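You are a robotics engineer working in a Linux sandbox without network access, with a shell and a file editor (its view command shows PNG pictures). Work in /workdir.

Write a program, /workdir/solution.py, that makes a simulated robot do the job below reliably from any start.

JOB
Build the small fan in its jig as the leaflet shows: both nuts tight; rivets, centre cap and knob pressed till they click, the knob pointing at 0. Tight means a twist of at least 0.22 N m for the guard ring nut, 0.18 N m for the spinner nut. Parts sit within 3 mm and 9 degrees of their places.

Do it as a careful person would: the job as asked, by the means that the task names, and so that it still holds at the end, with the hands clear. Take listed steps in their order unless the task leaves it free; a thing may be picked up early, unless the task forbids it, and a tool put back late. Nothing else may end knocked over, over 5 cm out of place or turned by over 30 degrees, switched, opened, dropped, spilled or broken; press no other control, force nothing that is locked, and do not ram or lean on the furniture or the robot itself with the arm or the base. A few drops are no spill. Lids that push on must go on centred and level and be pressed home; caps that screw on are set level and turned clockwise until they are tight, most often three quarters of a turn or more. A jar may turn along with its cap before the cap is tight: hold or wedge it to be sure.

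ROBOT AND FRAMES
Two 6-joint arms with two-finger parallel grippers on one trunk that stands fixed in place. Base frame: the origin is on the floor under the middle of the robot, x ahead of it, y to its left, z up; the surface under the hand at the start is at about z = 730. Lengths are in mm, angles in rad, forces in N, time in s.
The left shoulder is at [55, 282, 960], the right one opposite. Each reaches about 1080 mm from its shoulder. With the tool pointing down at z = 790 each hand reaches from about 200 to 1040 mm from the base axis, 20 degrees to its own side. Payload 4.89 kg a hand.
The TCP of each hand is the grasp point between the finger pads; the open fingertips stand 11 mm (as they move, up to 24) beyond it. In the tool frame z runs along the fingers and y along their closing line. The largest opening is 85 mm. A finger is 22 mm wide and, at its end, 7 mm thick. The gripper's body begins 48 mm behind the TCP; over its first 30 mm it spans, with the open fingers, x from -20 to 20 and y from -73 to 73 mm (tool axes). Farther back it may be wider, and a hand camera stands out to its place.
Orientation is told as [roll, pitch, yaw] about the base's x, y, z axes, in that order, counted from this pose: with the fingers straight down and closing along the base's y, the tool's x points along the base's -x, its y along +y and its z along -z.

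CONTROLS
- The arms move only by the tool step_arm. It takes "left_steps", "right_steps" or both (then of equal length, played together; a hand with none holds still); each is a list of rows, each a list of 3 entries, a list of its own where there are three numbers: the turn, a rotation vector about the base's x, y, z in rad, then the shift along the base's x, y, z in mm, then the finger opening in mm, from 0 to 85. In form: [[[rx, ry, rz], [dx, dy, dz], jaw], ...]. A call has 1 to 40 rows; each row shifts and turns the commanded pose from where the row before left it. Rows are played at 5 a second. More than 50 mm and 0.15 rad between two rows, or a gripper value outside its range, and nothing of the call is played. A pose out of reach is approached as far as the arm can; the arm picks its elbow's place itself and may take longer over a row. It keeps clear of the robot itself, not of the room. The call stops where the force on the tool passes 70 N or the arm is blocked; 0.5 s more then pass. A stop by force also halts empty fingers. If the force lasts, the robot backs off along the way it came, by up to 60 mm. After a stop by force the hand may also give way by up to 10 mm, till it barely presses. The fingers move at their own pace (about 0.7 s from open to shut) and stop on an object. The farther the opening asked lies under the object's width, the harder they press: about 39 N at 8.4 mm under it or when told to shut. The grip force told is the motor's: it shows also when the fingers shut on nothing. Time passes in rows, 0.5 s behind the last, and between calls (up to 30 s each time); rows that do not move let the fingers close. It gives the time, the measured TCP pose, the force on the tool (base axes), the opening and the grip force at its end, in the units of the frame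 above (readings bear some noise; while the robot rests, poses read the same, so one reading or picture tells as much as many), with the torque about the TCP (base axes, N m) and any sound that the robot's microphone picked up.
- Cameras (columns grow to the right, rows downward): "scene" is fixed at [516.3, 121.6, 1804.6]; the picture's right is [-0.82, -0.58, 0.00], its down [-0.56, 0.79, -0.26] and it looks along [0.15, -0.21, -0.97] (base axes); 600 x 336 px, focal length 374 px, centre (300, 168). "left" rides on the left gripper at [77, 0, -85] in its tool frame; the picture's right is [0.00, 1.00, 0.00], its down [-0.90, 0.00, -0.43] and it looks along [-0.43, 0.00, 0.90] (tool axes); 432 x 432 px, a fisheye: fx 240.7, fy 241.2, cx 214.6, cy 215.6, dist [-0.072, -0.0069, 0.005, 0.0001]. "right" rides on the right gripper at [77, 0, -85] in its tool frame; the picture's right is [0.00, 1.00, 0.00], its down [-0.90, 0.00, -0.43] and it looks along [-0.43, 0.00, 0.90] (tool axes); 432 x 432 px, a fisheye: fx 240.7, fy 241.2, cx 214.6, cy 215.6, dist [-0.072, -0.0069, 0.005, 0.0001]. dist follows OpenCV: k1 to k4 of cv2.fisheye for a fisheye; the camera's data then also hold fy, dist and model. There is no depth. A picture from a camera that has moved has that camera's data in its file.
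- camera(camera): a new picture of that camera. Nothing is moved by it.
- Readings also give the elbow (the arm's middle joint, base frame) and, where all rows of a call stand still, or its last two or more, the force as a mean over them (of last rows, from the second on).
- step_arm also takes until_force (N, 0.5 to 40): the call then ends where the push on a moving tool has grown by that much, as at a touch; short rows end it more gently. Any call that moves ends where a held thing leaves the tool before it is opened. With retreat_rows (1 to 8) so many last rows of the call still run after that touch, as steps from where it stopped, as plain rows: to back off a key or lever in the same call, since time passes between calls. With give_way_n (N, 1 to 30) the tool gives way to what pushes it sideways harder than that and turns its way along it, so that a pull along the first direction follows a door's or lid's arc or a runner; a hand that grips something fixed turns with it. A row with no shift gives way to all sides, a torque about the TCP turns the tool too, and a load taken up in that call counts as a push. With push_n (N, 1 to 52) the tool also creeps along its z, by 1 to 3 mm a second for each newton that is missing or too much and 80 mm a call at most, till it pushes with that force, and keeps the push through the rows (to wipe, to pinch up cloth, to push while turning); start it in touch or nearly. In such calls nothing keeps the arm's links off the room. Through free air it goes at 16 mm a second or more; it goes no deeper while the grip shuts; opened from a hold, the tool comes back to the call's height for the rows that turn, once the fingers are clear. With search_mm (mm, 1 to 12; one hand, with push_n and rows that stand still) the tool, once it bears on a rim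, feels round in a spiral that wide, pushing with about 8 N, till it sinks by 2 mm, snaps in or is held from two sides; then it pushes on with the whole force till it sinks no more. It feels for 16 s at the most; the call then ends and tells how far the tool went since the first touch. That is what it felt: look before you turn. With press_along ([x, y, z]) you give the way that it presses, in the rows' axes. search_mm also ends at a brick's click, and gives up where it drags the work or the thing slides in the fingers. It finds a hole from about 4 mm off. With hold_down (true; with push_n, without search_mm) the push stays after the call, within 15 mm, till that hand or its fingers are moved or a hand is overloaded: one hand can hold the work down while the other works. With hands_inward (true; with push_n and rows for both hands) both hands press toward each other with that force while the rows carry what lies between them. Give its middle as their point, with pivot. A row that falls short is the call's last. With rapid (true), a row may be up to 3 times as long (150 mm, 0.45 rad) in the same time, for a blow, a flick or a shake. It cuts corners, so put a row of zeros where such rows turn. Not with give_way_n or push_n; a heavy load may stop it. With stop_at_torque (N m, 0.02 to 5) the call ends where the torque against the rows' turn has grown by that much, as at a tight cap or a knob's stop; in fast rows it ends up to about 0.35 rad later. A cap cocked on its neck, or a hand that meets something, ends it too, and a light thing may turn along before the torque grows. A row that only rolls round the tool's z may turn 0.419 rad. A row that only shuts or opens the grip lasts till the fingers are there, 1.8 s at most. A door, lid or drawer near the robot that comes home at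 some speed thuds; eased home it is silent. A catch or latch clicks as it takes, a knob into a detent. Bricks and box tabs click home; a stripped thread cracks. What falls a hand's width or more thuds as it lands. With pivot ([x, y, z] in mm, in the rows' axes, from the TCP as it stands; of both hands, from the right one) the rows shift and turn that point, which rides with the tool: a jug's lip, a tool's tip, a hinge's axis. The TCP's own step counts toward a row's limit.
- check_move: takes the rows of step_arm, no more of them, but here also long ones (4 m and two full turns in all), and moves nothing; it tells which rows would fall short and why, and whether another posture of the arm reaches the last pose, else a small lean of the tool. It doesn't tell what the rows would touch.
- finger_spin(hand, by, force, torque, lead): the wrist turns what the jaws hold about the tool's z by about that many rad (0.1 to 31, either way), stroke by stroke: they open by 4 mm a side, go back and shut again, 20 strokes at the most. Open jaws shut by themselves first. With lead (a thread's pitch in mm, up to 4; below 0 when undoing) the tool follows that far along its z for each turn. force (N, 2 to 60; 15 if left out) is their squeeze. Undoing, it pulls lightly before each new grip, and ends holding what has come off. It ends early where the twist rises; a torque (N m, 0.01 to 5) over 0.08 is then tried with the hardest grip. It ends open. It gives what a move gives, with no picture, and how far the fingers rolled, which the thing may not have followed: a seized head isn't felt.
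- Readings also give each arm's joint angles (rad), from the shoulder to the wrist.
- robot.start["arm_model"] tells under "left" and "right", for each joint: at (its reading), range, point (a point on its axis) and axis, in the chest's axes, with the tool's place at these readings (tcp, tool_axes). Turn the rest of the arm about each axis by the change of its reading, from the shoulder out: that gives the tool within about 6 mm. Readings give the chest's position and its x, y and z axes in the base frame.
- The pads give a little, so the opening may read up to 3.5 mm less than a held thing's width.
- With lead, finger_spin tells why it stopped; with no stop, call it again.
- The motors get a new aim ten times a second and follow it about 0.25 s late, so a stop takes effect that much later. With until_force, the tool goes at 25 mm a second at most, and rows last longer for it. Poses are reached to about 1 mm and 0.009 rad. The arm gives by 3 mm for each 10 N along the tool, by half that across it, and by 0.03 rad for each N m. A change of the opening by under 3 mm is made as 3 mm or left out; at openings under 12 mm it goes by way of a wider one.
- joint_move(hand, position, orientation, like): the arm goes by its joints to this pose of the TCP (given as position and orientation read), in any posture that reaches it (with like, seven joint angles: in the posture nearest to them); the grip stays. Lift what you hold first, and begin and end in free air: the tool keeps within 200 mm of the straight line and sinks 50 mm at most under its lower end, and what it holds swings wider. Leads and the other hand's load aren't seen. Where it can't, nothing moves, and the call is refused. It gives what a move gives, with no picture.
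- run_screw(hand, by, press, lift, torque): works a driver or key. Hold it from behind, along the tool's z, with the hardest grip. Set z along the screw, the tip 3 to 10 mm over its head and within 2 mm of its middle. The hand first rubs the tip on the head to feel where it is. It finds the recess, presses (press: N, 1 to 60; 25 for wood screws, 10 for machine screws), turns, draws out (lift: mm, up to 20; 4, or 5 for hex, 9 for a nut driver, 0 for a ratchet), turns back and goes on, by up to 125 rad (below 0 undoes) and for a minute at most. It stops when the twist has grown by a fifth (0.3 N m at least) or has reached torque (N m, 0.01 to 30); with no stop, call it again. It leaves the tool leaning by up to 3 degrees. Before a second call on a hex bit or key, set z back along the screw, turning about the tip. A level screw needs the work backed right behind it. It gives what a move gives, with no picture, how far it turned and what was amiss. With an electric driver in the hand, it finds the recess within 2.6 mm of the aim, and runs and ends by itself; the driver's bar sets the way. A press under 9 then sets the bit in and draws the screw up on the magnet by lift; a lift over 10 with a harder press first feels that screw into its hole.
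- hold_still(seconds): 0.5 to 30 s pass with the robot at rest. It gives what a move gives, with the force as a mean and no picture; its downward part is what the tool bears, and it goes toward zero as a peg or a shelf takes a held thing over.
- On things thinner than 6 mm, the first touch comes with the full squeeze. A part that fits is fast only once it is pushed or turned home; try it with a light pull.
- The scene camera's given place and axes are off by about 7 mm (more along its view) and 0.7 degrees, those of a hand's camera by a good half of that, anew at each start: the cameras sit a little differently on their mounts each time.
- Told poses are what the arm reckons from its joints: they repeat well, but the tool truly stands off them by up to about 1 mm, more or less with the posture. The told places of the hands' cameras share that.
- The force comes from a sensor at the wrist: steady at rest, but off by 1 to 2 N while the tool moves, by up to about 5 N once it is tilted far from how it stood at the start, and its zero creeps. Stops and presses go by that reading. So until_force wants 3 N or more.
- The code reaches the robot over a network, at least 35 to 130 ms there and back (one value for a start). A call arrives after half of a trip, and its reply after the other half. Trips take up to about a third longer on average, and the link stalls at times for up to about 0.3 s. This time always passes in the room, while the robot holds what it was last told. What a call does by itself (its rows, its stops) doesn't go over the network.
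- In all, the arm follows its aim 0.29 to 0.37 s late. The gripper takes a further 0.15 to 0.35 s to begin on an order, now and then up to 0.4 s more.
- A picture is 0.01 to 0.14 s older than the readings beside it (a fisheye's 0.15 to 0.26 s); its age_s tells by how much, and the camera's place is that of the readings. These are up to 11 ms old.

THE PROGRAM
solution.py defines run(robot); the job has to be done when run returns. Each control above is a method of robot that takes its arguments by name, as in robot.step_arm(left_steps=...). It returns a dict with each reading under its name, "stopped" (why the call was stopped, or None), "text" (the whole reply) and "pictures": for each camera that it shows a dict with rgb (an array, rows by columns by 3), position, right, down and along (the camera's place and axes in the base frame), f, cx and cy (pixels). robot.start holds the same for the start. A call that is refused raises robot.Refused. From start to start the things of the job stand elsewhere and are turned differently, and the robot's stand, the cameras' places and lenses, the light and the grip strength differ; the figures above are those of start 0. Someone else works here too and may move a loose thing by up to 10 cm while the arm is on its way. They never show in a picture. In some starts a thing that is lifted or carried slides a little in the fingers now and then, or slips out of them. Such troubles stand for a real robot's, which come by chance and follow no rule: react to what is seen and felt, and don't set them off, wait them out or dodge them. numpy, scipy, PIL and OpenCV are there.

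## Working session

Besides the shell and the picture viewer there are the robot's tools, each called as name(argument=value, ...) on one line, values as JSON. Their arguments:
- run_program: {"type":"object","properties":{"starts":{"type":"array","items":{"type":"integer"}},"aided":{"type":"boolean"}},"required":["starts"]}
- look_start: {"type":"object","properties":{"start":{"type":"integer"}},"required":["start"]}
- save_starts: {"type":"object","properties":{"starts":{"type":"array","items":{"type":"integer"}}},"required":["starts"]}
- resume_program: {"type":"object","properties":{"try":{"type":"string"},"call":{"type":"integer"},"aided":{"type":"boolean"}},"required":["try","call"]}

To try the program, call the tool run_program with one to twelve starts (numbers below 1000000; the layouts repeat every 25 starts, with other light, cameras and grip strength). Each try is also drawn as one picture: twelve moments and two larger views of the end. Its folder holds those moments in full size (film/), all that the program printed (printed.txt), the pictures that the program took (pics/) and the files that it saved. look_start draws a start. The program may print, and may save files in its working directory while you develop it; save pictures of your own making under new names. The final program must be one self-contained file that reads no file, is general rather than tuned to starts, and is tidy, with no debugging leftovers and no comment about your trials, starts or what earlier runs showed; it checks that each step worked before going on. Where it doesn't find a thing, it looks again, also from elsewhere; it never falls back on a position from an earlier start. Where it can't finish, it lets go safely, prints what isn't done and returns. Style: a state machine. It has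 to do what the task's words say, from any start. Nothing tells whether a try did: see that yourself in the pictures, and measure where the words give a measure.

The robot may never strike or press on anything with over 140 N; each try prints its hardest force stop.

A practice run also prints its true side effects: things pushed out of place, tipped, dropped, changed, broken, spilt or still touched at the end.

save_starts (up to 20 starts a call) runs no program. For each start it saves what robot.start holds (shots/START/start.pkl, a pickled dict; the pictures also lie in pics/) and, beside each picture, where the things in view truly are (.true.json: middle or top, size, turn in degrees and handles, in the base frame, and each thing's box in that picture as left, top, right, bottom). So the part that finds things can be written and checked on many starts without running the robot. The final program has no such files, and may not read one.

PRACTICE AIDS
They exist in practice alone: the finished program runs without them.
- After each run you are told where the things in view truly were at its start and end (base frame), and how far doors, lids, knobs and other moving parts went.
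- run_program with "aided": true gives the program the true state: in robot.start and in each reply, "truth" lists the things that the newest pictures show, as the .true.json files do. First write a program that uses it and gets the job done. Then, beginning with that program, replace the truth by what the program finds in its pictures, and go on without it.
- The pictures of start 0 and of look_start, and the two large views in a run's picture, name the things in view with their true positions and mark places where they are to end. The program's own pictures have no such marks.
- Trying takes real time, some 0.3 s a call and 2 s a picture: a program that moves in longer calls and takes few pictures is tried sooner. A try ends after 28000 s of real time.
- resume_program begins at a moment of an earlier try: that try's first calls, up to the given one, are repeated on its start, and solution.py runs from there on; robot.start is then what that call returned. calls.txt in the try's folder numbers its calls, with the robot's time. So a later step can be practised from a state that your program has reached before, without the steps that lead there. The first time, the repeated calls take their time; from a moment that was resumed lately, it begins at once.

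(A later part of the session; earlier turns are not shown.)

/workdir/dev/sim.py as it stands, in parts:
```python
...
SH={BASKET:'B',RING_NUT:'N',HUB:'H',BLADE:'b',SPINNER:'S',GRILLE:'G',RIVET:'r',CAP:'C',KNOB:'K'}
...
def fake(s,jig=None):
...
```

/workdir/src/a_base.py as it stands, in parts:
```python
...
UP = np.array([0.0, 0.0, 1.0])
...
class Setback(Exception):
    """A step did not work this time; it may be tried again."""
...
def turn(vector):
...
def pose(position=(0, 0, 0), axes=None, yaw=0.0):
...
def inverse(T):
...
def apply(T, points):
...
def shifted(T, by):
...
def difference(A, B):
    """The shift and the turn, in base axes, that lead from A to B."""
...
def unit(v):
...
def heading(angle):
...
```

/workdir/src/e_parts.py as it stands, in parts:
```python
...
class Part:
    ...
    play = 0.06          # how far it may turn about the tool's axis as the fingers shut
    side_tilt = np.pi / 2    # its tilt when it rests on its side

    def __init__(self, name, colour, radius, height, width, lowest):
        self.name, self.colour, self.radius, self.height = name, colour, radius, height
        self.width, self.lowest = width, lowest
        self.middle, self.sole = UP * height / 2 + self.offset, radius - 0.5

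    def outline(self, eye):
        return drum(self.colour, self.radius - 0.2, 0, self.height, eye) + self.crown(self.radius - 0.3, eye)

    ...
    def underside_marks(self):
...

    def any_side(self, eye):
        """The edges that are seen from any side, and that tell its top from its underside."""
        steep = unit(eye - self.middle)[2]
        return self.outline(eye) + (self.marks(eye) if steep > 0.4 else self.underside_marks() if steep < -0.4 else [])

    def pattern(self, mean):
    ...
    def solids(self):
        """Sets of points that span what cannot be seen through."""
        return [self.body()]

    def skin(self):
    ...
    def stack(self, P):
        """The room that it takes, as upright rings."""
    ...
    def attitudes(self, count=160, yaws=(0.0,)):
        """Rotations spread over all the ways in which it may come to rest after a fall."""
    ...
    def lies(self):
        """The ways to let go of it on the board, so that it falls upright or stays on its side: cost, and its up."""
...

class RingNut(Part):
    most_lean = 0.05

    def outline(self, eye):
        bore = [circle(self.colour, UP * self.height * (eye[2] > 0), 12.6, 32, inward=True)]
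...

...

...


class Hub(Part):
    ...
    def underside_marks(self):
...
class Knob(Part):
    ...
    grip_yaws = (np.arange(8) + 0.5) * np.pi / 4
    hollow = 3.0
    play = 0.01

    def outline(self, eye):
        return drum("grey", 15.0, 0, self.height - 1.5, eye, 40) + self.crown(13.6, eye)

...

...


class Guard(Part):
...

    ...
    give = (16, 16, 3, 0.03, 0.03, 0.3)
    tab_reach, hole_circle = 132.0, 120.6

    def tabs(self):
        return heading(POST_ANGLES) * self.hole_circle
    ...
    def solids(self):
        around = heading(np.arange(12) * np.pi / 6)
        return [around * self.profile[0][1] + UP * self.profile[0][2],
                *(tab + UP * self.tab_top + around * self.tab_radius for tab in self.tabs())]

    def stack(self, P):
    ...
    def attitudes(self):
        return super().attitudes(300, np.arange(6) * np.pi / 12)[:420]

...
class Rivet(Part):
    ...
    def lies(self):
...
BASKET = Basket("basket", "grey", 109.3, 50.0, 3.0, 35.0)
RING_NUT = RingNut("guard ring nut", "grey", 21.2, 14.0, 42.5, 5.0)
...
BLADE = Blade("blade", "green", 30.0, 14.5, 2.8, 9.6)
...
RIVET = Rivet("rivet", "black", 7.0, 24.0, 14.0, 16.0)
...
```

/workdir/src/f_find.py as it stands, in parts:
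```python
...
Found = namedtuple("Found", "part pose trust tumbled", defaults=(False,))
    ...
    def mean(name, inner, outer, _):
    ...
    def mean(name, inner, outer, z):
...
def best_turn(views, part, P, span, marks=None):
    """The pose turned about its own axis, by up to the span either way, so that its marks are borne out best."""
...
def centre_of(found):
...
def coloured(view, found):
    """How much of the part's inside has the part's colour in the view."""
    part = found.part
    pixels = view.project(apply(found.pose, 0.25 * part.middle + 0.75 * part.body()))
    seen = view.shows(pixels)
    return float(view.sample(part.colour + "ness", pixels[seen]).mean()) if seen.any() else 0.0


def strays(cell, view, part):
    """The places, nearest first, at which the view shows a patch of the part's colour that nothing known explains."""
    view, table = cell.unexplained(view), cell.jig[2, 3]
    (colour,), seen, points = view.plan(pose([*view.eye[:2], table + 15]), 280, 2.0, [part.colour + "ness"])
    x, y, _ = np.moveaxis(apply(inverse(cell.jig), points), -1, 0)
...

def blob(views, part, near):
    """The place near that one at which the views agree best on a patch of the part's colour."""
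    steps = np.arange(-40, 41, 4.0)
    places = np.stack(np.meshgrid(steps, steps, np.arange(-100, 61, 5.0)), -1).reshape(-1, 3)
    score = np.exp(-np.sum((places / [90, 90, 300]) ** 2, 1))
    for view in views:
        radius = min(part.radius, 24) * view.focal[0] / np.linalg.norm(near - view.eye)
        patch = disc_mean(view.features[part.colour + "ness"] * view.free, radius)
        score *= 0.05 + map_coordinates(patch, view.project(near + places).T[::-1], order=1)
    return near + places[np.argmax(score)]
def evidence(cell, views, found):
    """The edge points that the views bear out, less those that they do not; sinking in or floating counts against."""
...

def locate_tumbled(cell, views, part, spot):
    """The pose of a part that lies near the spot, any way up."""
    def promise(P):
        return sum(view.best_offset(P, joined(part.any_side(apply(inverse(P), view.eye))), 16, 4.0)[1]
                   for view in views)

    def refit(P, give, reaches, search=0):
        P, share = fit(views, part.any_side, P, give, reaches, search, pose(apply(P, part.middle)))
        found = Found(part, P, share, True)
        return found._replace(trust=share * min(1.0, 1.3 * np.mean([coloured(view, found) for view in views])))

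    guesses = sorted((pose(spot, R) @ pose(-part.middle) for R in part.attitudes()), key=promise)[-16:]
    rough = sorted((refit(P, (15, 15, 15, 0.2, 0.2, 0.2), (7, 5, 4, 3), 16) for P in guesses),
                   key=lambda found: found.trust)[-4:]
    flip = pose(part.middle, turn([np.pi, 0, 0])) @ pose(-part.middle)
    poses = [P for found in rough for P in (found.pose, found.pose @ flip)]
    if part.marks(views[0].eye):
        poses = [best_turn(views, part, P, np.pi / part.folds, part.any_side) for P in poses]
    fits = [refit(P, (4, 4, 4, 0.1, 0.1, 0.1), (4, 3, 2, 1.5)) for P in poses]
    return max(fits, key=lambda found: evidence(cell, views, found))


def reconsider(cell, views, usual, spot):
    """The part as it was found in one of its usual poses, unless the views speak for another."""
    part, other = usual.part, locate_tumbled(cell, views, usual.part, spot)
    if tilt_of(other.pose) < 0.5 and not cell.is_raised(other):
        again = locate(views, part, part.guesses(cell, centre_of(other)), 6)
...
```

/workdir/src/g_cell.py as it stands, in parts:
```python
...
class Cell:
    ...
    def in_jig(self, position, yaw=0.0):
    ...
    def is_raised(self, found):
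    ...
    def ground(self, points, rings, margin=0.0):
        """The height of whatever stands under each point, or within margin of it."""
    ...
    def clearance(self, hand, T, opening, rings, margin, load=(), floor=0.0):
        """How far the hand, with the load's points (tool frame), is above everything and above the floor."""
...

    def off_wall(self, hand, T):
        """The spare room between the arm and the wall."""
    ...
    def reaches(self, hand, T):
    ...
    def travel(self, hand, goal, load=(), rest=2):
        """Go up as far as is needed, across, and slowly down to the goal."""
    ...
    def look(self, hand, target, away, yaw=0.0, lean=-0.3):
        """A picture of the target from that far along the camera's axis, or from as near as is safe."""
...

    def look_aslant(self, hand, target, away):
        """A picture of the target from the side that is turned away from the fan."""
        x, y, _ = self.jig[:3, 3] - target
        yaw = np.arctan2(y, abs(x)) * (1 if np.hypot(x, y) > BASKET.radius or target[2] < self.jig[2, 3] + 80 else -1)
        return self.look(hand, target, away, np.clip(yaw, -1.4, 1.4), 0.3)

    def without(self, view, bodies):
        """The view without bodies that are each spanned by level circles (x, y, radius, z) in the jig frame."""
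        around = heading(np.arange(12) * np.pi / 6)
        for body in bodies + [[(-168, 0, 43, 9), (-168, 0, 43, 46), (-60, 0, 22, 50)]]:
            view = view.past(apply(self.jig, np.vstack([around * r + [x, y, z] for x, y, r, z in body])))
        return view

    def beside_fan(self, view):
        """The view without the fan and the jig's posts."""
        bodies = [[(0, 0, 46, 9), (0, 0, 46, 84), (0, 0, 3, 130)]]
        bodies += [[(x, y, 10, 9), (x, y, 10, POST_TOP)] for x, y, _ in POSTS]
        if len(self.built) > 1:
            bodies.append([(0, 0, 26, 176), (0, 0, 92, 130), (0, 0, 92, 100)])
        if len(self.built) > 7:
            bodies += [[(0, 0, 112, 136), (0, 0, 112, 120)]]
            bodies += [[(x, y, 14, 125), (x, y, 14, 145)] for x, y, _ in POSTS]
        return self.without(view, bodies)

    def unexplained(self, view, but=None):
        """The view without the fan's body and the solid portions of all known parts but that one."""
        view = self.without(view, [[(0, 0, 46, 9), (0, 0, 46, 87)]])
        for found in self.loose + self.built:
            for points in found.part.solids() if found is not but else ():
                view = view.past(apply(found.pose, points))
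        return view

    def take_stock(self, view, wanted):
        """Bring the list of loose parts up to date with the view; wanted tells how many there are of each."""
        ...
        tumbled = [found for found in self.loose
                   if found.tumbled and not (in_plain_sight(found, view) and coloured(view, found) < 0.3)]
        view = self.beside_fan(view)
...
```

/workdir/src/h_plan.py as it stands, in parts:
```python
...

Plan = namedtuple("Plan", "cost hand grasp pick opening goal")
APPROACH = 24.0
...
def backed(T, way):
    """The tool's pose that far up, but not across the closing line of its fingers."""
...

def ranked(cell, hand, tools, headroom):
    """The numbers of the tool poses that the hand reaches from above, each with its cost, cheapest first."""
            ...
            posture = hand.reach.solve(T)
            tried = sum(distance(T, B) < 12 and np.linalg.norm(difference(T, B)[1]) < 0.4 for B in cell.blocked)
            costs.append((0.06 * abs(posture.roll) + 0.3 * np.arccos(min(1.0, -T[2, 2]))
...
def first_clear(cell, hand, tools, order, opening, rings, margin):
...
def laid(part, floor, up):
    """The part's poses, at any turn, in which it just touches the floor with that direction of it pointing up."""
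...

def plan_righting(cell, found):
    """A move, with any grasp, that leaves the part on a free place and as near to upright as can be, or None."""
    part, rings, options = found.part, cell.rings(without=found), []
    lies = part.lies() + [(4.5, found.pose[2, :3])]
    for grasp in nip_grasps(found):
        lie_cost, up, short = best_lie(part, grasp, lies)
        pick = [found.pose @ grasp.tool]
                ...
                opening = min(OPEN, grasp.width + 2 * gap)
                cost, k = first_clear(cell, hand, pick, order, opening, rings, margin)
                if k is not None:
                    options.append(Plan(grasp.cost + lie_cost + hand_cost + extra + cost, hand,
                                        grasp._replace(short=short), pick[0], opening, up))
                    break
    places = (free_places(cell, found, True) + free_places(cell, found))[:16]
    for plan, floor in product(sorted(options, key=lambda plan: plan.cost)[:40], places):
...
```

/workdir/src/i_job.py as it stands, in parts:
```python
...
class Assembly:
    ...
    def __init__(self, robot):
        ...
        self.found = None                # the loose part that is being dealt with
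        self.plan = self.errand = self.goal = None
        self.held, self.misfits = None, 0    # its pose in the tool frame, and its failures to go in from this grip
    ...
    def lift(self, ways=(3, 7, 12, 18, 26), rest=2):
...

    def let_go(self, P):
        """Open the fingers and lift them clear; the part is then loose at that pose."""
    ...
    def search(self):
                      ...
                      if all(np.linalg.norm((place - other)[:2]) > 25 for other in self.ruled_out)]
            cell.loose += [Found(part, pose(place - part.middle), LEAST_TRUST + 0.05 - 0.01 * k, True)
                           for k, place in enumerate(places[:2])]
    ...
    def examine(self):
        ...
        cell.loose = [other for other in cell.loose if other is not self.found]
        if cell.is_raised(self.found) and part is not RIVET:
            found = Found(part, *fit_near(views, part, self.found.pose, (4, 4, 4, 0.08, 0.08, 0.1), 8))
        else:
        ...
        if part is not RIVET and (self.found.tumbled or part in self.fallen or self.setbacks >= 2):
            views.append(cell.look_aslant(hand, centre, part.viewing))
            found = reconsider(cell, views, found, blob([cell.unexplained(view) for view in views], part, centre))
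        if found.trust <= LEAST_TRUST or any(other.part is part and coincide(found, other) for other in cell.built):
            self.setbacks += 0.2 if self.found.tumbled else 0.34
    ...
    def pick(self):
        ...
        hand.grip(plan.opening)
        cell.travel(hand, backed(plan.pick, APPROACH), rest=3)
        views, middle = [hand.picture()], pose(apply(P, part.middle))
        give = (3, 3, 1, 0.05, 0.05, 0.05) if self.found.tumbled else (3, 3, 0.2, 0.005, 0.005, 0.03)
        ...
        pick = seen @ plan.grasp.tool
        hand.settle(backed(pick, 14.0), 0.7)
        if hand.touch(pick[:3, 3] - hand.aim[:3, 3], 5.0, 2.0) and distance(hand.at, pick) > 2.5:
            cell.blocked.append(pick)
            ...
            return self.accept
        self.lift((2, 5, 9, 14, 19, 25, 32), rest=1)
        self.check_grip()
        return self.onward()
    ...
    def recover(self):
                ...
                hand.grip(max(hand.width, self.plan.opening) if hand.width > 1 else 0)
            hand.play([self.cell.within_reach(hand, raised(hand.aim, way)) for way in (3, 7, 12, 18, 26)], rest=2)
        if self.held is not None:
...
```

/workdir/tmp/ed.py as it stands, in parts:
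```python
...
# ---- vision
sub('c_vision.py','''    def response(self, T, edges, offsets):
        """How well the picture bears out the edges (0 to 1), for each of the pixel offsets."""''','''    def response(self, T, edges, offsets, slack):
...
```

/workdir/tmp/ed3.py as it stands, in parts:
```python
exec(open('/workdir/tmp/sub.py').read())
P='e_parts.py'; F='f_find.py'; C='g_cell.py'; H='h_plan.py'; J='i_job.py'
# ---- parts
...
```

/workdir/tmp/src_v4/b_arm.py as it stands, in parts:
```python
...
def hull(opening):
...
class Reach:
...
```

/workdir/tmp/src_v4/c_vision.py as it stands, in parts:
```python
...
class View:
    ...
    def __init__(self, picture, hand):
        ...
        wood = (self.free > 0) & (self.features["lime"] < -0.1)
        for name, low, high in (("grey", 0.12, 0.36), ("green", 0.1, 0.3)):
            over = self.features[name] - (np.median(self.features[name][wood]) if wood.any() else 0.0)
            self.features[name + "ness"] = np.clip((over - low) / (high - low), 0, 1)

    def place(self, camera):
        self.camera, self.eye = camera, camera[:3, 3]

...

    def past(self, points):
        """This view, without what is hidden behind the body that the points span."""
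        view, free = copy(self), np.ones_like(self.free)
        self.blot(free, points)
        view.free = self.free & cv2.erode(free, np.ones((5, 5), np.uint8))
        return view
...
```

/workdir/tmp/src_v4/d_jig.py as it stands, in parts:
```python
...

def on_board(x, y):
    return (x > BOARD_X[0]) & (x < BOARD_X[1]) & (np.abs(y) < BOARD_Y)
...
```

View /workdir/tmp/m.png

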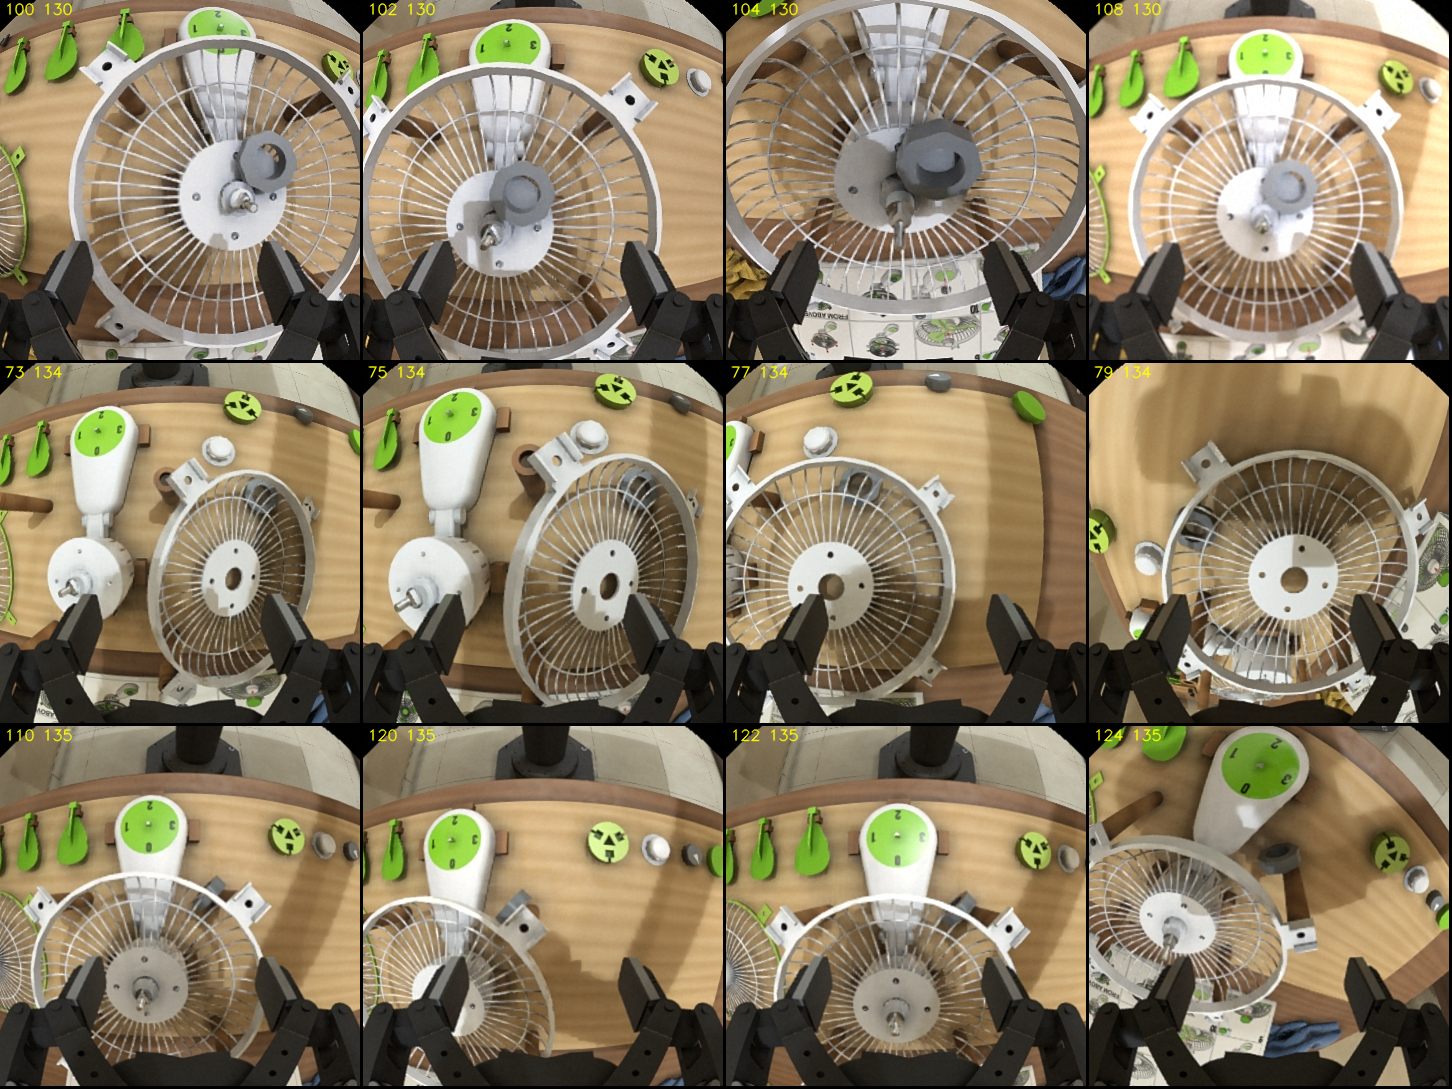

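```bash
cd /workdir && cat > tmp/ed4.py <<'E'
exec(open('/workdir/tmp/sub.py').read())
V='c_vision.py'; P='e_parts.py'; F='f_find.py'; C='g_cell.py'; H='h_plan.py'; J='i_job.py'; D='d_jig.py'
sub(V,'''(("grey", 0.12, 0.36), ("green", 0.1, 0.3)):''','''(("grey", 0.12, 0.36), ("green", 0.1, 0.3), ("black", 0.45, 0.75)):''')
sub(V,'''(high - low), 0, 1)

    def place''','''(high - low), 0, 1)
        self.features["blackness"] *= self.features["greyness"]

    def place''')
sub(V,'''    def past(self, points):
        """This view, without what is hidden behind the body that the points span."""
        view, free = copy(self), np.ones_like(self.free)
        self.blot(free, points)
''','''    def past(self, *bodies):
        """This view, without what is hidden behind the bodies, each given by points that span it."""
        view, free = copy(self), np.ones_like(self.free)
        for points in bodies:
            self.blot(free, points)
''')
# ---- jig bodies
sub(D,'''def on_board(x, y):''','''def spanned(*circles):
    """Points on level circles, each given as x, y, radius and height."""
    return np.vstack([heading(np.arange(12) * np.pi / 6) * radius + [x, y, z] for x, y, radius, z in circles])


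FAN_BASE = spanned((-168, 0, 43, 9), (-168, 0, 43, 46), (-60, 0, 22, 50))
MOTOR, SHAFT = spanned((0, 0, 46, 9), (0, 0, 46, 84)), spanned((0, 0, 12, 87), (0, 0, 12, 99), (0, 0, 3, 130))
POST_BODIES = [spanned((x, y, 10, 9), (x, y, 10, POST_TOP)) for x, y, _ in POSTS]


def on_board(x, y):''')
s=open('src/'+C).read(); a=s.index('    def look_aslant'); b=s.index('    def take_stock')
s=s[:a]+'''    def look_aslant(self, hand, target, away):
        """Two pictures of the target from the side: from outside the basket, or over its middle if it lies in it."""
        x, y, _ = self.jig[:3, 3] - target
        inside = self.covers(target) and target[2] > self.jig[2, 3] + MOTOR_TOP
        yaw = np.clip(np.arctan2(-y if inside else y, abs(x)), -1.2, 1.2)
        return [self.look(hand, target, away, yaw + side, 0.0 if inside else 0.3) for side in (-0.5, 0.5)]

    def beside_fan(self, view):
        """The view without the fan and the jig's posts."""
        bodies = [FAN_BASE, np.vstack([MOTOR, SHAFT]), *POST_BODIES]
        if len(self.built) > 1:
            bodies.append(spanned((0, 0, 26, 176), (0, 0, 92, 130), (0, 0, 92, 100)))
        if len(self.built) > 7:
            bodies += [spanned((0, 0, 112, 136), (0, 0, 112, 120))]
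            bodies += [spanned((x, y, 14, 125), (x, y, 14, 145)) for x, y, _ in POSTS]
        return view.past(*(apply(self.jig, body) for body in bodies))

    def solids(self, centres):
        """The bodies of all known things; those of the motor and the guards' middles only with `centres`."""
        bodies = [apply(self.jig, body) for body in (FAN_BASE, SHAFT, *POST_BODIES, *[MOTOR] * centres)]
        return bodies + [apply(found.pose, body) for found in self.loose + self.built
                         for body in found.part.solids()[not centres and isinstance(found.part, Guard):]]

    def unexplained(self, view, part):
        """The view without the known things that might be taken for the part."""
        return view.past(*self.solids(part.tint == "greyness"))

    def down_to(self, view, height):
        """The view without what the known things hide of a place at that height."""
        return view.past(*(np.maximum(body, [-np.inf, -np.inf, height]) for body in self.solids(True)
                           if body[:, 2].max() > height + 12))

'''+s[b:]
open('src/'+C,'w').write(s)
sub(C,'''    def off_wall(self, hand, T):''','''    def covers(self, point, margin=0.0):
        """Whether the point lies under or over the basket, once that is built in."""
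        return bool(self.built) and np.linalg.norm((point - self.jig[:3, 3])[:2]) < BASKET.radius + margin

    def clearance_below(self, T, opening, found, margin, load=()):
        """Like clearance, for a hand that reaches in under the basket to take that part."""
        points = apply(T, np.vstack([hull(round(opening)), np.reshape(load, (-1, 3))]))
        basket = self.built[0].pose
        covered = self.ground(points, BASKET.stack(basket), 8.0) > basket[2, 3]
        roof = np.interp(np.linalg.norm((points - basket[:3, 3])[:, :2], axis=1) - 8.0, *zip(*BASKET.underside))
        rings = [ring for other in self.loose if other is not found for ring in other.part.stack(other.pose)]
        return min(np.min(points[:, 2] - self.ground(points, rings, margin)),
                   np.min(np.where(covered, basket[2, 3] + roof - 4.0 - points[:, 2], np.inf)))

    def off_wall(self, hand, T):''')
# ---- parts
sub(P,'''        self.middle, self.sole = UP * height / 2 + self.offset, radius - 0.5
''','''        self.middle, self.sole = UP * height / 2 + self.offset, radius - 0.5
        self.tint = (self.fallen_colour or colour) + "ness"
''')
sub(P,'''    side_tilt = np.pi / 2    # its tilt when it rests on its side
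''','''    side_tilt = np.pi / 2    # its tilt when it rests on its side
    fallen_colour = None     # the feature that sets it off wherever it may fall, if that is not its colour
''')
sub(P,'''    def any_side(self, eye):
        """The edges that are seen from any side, and that tell its top from its underside."""
        steep = unit(eye - self.middle)[2]
        return self.outline(eye) + (self.marks(eye) if steep > 0.4 else self.underside_marks() if steep < -0.4 else [])
''','''    def any_outline(self, eye):
        """The outline from any side and against any background."""
        return [edge._replace(feature=self.fallen_colour) if self.fallen_colour and edge.feature == self.colour
                else edge for edge in self.outline(eye)]

    def any_side(self, eye):
        """With it, the marks that tell its top from its underside."""
        steep = unit(eye - self.middle)[2]
        marks = self.marks(eye) if steep > 0.4 else self.underside_marks() if steep < -0.4 else []
        return self.any_outline(eye) + marks
''')
sub(P,'''        """Sets of points that span what cannot be seen through."""
        return [self.body()]
''','''        """Sets of points that span what cannot be seen through, the largest first."""
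        return [self.body()]

    def heart(self):
        """The middle of its largest patch of colour."""
        return self.middle
''')
sub(P,'''class RingNut(Part):
    most_lean = 0.05
''','''class RingNut(Part):
    most_lean = 0.05
    fallen_colour = "black"
''')
sub(P,'''    hollow = 3.0
    play = 0.01
''','''    hollow = 3.0
    play = 0.01
    fallen_colour = "black"
''')
sub(P,'''    def any_side(self, eye):
        rim = circle("any", UP * (self.height - 1.5), 15.3, 36)
        before_flange = np.linalg.norm(rim.points + (rim.points - eye) * 17 / abs(eye[2] - 19.5) - UP * 2.5, axis=1) < 19
        return super().any_side(eye) + [subset(rim, before_flange & (np.sum(rim.outward * (eye - rim.points), 1) < 0))]
''','''    def any_outline(self, eye):
        rim = circle("any", UP * 19.5, 15.3, 36)
        sight = rim.points - eye
        before_flange = np.linalg.norm(rim.points + sight * 17 / abs(sight[:, 2:]) - UP * 2.5, axis=1) < 19
        return self.outline(eye) + [subset(rim, before_flange & (np.sum(rim.outward * sight, 1) > 0))]
''')
sub(P,'''    def any_side(self, eye):
        above = (eye''','''    def any_outline(self, eye):
        above = (eye''')
sub(P,'''        around = heading(np.arange(12) * np.pi / 6)
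        return [around * self.profile[0][1] + UP * self.profile[0][2],
                *(tab + UP * self.tab_top + around * self.tab_radius for tab in self.tabs())]
''','''        rim = [[heading(angle + side) * radius + UP * z for side in (0, np.pi / 12) for radius in (107, 110)
                for z in (self.underside[-1][1], self.profile[-1][2])] for angle in np.arange(24) * np.pi / 12]
        return [spanned((0, 0, *self.profile[0][1:])), *np.array(rim),
                *(spanned((x, y, self.tab_radius, self.tab_top)) for x, y, _ in self.tabs())]

    def heart(self):
        return UP * self.profile[0][2]

    def any_outline(self, eye):
        return self.outline(eye)
''')
sub(P,'''        return super().attitudes(300, np.arange(6) * np.pi / 12)[:420]''','''        return super().attitudes(400)[:100]''')
sub(P,'''    tab_reach, hole_circle = 132.0, 120.6
''','''    tab_reach, hole_circle = 132.0, 120.6
    fallen_colour = "grey"
''')
# ---- finding
sub(F,'''    part = found.part
    pixels = view.project(apply(found.pose, 0.25 * part.middle + 0.75 * part.body()))
    seen = view.shows(pixels)
    return float(view.sample(part.colour + "ness", pixels[seen]).mean()) if seen.any() else 0.0
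''','''    part = found.part
    pixels = view.project(apply(found.pose, 0.25 * part.heart() + 0.75 * part.solids()[0]))
    return view.sample(part.tint, pixels[view.shows(pixels)])
''')
sub(F,'''    """How much of the part's inside has the part's colour in the view."""''','''    """How well the colour is the part's, at those points inside it that the view shows."""''')
sub(C,'''coloured(view, found) < 0.3)]''','''coloured(view, found).mean() < 0.3)]''')
sub(F,'''cell.unexplained(view), cell.jig[2, 3]''','''cell.unexplained(view, part), cell.jig[2, 3]''')
sub(F,'''280, 2.0, [part.colour + "ness"])''','''280, 2.0, [part.tint])''')
sub(F,'''    steps = np.arange(-40, 41, 4.0)
    places = np.stack(np.meshgrid(steps, steps, np.arange(-100, 61, 5.0)), -1).reshape(-1, 3)
    score = np.exp(-np.sum((places / [90, 90, 300]) ** 2, 1))
    for view in views:
        radius = min(part.radius, 24) * view.focal[0] / np.linalg.norm(near - view.eye)
        patch = disc_mean(view.features[part.colour + "ness"] * view.free, radius)
''','''    steps = np.arange(-60, 61, 4.0)
    places = np.stack(np.meshgrid(steps, steps, np.arange(-130, 81, 5.0)), -1).reshape(-1, 3)
    score = np.exp(-np.sum((places / [120, 120, 400]) ** 2, 1)) * (places[:, 2] > cell.jig[2, 3] - near[2])
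    for view in (cell.unexplained(view, part) for view in views):
        radius = min(part.radius, 24) * view.focal[0] / np.linalg.norm(near - view.eye)
        solid = cv2.morphologyEx(view.features[part.tint] * view.free, cv2.MORPH_OPEN, np.ones((5, 5), np.uint8))
        patch = disc_mean(solid, radius)
''')
sub(F,'''def blob(views, part, near):''','''def blob(cell, views, part, near):''')
s=open('src/'+F).read(); a=s.index('def locate_tumbled'); b=s.index('def reconsider')
s=s[:a]+'''def locate_tumbled(cell, views, part, spot):
    """The pose of a part that lies with its heart near the spot, any way up."""
    def promise(P):
        return sum(view.best_offset(P, joined(part.any_outline(apply(inverse(P), view.eye))), 16, 4.0)[1]
                   for view in views)

    def refit(shape, P, give, reaches, search=0):
        P, share = fit(views, shape, P, give, reaches, search, pose(apply(P, part.middle)))
        colour = np.concatenate([coloured(view, Found(part, P, share)) for view in views])
        return Found(part, P, share * min(1.0, 1.3 * colour.sum() / max(len(colour), 12)), True)

    guesses = sorted((pose(spot, R) @ pose(-part.heart()) for R in part.attitudes()), key=promise)[-12:]
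    rough = sorted((refit(part.any_outline, P, (15, 15, 15, 0.2, 0.2, 0.2), (7, 5, 4, 3), 16) for P in guesses),
                   key=lambda found: found.trust)[-4:]
    flip = pose(part.middle, turn([np.pi, 0, 0])) @ pose(-part.middle)
    poses = [found.pose for found in rough] + [found.pose @ flip for found in rough if not isinstance(part, Guard)]
    if part.marks(views[0].eye):
        poses = [best_turn(views, part, P, np.pi / part.folds, part.any_side) for P in poses]
    fits = [refit(part.any_side, P, (4, 4, 4, 0.1, 0.1, 0.1), (4, 3, 2, 1.5)) for P in poses]
    return max(fits, key=lambda found: evidence(cell, views, found))


'''+s[b:]
open('src/'+F,'w').write(s)
sub(F,'''    part, other = usual.part, locate_tumbled(cell, views, usual.part, spot)
''','''    part, views = usual.part, [cell.down_to(view, spot[2]) for view in views]
    other = locate_tumbled(cell, views, part, spot)
''')
sub(J,'''            views.append(cell.look_aslant(hand, centre, part.viewing))
            found = reconsider(cell, views, found, blob([cell.unexplained(view) for view in views], part, centre))
''','''            spot = blob(cell, views, part, centre)
            views += cell.look_aslant(hand, spot, part.viewing)
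            found = reconsider(cell, views, found, blob(cell, views, part, spot))
''')
sub(J,'''        if cell.is_raised(self.found) and part is not RIVET:
            found = Found(''','''        if cell.is_raised(self.found) and part is not RIVET and not self.found.tumbled:
            found = Found(''')
sub(J,'''pose(place - part.middle), LEAST''','''pose(place - part.heart()), LEAST''')
# ---- reaching under the basket
sub(H,'''Plan = namedtuple("Plan", "cost hand grasp pick opening goal")''','''# way: from the pick to where the hand starts, if it reaches in under the basket; else it comes from above.
Plan = namedtuple("Plan", "cost hand grasp pick opening goal way", defaults=(None,))''')
sub(H,'''def plan_righting(cell, found):''','''def way_under(cell, found, hand, T, opening, margin):
    """The shallow way by which the hand at T gets out from under the basket with the part, or None."""
    back, load = unit(-T[:3, 2] * [1, 1, 0]), apply(inverse(T) @ found.pose, found.part.body())
    for way in np.arange(0, 200, 12.0)[:, None] * unit(back + 0.35 * UP):
        there = shifted(T, way)
        if not cell.reaches(hand, there) or cell.clearance_below(there, opening, found, margin) < 1.2 - cell.daring:
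            return None
        if way[2] > 10 and cell.clearance(hand, there, opening, cell.rings(without=found), 16.0, load) > 2:
            return way
    return None


def plan_righting(cell, found):''')
sub(H,'''                cost, k = first_clear(cell, hand, pick, order, opening, rings, margin)
                if k is not None:
                    options.append(Plan(grasp.cost + lie_cost + hand_cost + extra + cost, hand,
                                        grasp._replace(short=short), pick[0], opening, up))
                    break
''','''                cost, way = first_clear(cell, hand, pick, order, opening, rings, margin)[0], None
                if order and cost == np.inf and below and pick[0][2, 2] > -0.9:
                    way = way_under(cell, found, hand, pick[0], opening, margin - cell.daring)
                    cost = np.inf if way is None else order[0][0] + 1.0
                if cost < np.inf:
                    options.append(Plan(grasp.cost + lie_cost + hand_cost + extra + cost, hand,
                                        grasp._replace(short=short), pick[0], opening, up, way))
                    break
''')
sub(H,'''    lies = part.lies() + [(4.5, found.pose[2, :3])]
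''','''    lies = part.lies() + [(4.5, found.pose[2, :3])]
    below = cell.covers(centre_of(found), 50.0) and centre_of(found)[2] < cell.jig[2, 3] + MOTOR_TOP
''')
sub(H,'''def ranked(cell''','''def on_way(plan, T, length):
    """The tool's pose that far back from T along the way by which the plan approaches."""
    return backed(T, length) if plan.way is None else shifted(T, unit(plan.way) * length)


def ranked(cell''')
sub(J,'''        cell.travel(hand, backed(plan.pick, APPROACH), rest=3)
''','''        if plan.way is None:
            cell.travel(hand, backed(plan.pick, APPROACH), rest=3)
        else:
            self.way_out = shifted(plan.pick, plan.way)
            cell.travel(hand, self.way_out)
            if hand.touch(on_way(plan, plan.pick, APPROACH)[:3, 3] - hand.aim[:3, 3], 6.0, 4.0):
                cell.blocked.append(plan.pick)
                raise Setback("the hand met something on its way in under the basket")
            hand.play([], rest=3)
''')
sub(J,'''hand.settle(backed(pick, 14.0), 0.7)
        if hand.touch(pick''','''hand.settle(on_way(plan, pick, 14.0), 0.7)
        if hand.touch(pick''')
sub(J,'''        self.lift((2, 5, 9, 14, 19, 25, 32), rest=1)
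''','''        self.back_out()
        self.lift((2, 5, 9, 14, 19, 25, 32), rest=1)
''')
sub(J,'''    def let_go(self, P):''','''    def back_out(self):
        """Bring the hand out from under the basket, if it is there."""
        if self.way_out is not None:
            self.plan.hand.move(shifted(self.plan.hand.aim, difference(self.plan.hand.aim, self.way_out)[0]), 8.0)
            self.way_out = None

    def let_go(self, P):''')
sub(J,'''self.plan = self.errand = self.goal = None''','''self.plan = self.errand = self.goal = self.way_out = None''')
sub(J,'''            hand.play([self.cell.within_reach''','''            self.back_out()
            hand.play([self.cell.within_reach''')
sub(H,'''            tried = sum(''','''            tried = sum(''')
E
python3 tmp/ed4.py && ./build.sh && cat > tmp/t7.py <<'E'
exec(open('/workdir/dev/sim.py').read())
from multiprocessing import Pool
a=fake(int(sys.argv[1])); cell=a.cell; cell.built=[Found(BASKET,cell.in_jig([0,0,84]),2)]
def one(c):
    part,tilt,r,ang,yaw=c; t=np.radians(tilt); pos=heading(np.radians(ang))*r
    P=laid(part,cell.in_jig([*pos[:2],9]),np.array([0,np.sin(t),np.cos(t)]))[yaw]; f=Found(part,P,1,True); cell.loose=[f]
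    if (cell.ground(apply(P,part.body()),())>cell.jig[2,3]+10).any(): return '   x    '
    t0=time.time(); p=plan_righting(cell,f)
    return ' %s%s%2.0f %2.0fs'%((p.hand.name[0],'a' if p.way is None else 'u',p.opening-p.grasp.width,time.time()-t0) if p else ('-','-',0,time.time()-t0))
for part,tilt,yaw in ((RING_NUT,0,0),(BLADE,13,0),(BLADE,165,5)):
    for r in (70,90,110,130,150):
        with Pool(2) as p: print(SH[part],tilt,r,*p.map(one,[(part,tilt,r,ang,yaw) for ang in (-60,-90,-115,-135,-155)]))
E
python3 tmp/t7.py 5
```

```text
built 2388 lines
N 0 70  -- 0  3s    x        x      -- 0  3s    x    
N 0 90  -- 0  2s  ru14  3s  -- 0  3s  -- 0  3s    x    
N 0 110  -- 0  2s  ru14  3s  ru14  3s  -- 0  3s    x    
N 0 130  ru14  2s  ra14  3s  ru14  3s  ra 8  3s    x    
N 0 150  ra14  2s  ra14  2s  ra14  3s    x      -- 0  4s
b 13 70    x        x        x        x        x    
b 13 90    x      -- 0  1s    x      -- 0  1s    x    
b 13 110  -- 0  1s  -- 0  1s    x        x        x    
b 13 130    x      ra 4  1s  ru 8  2s  ra14  1s    x    
b 13 150  ra14  1s  ra14  1s  ra14  1s    x        x    
b 165 70    x        x        x        x        x    
b 165 90    x        x      -- 0  0s    x        x    
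b 165 110  ra 4  0s  ra 4  0s    x        x        x    
b 165 130    x      ra 8  0s    x      -- 0  0s    x    
b 165 150    x      ra 8  0s  ra 8  0s    x        x    
```

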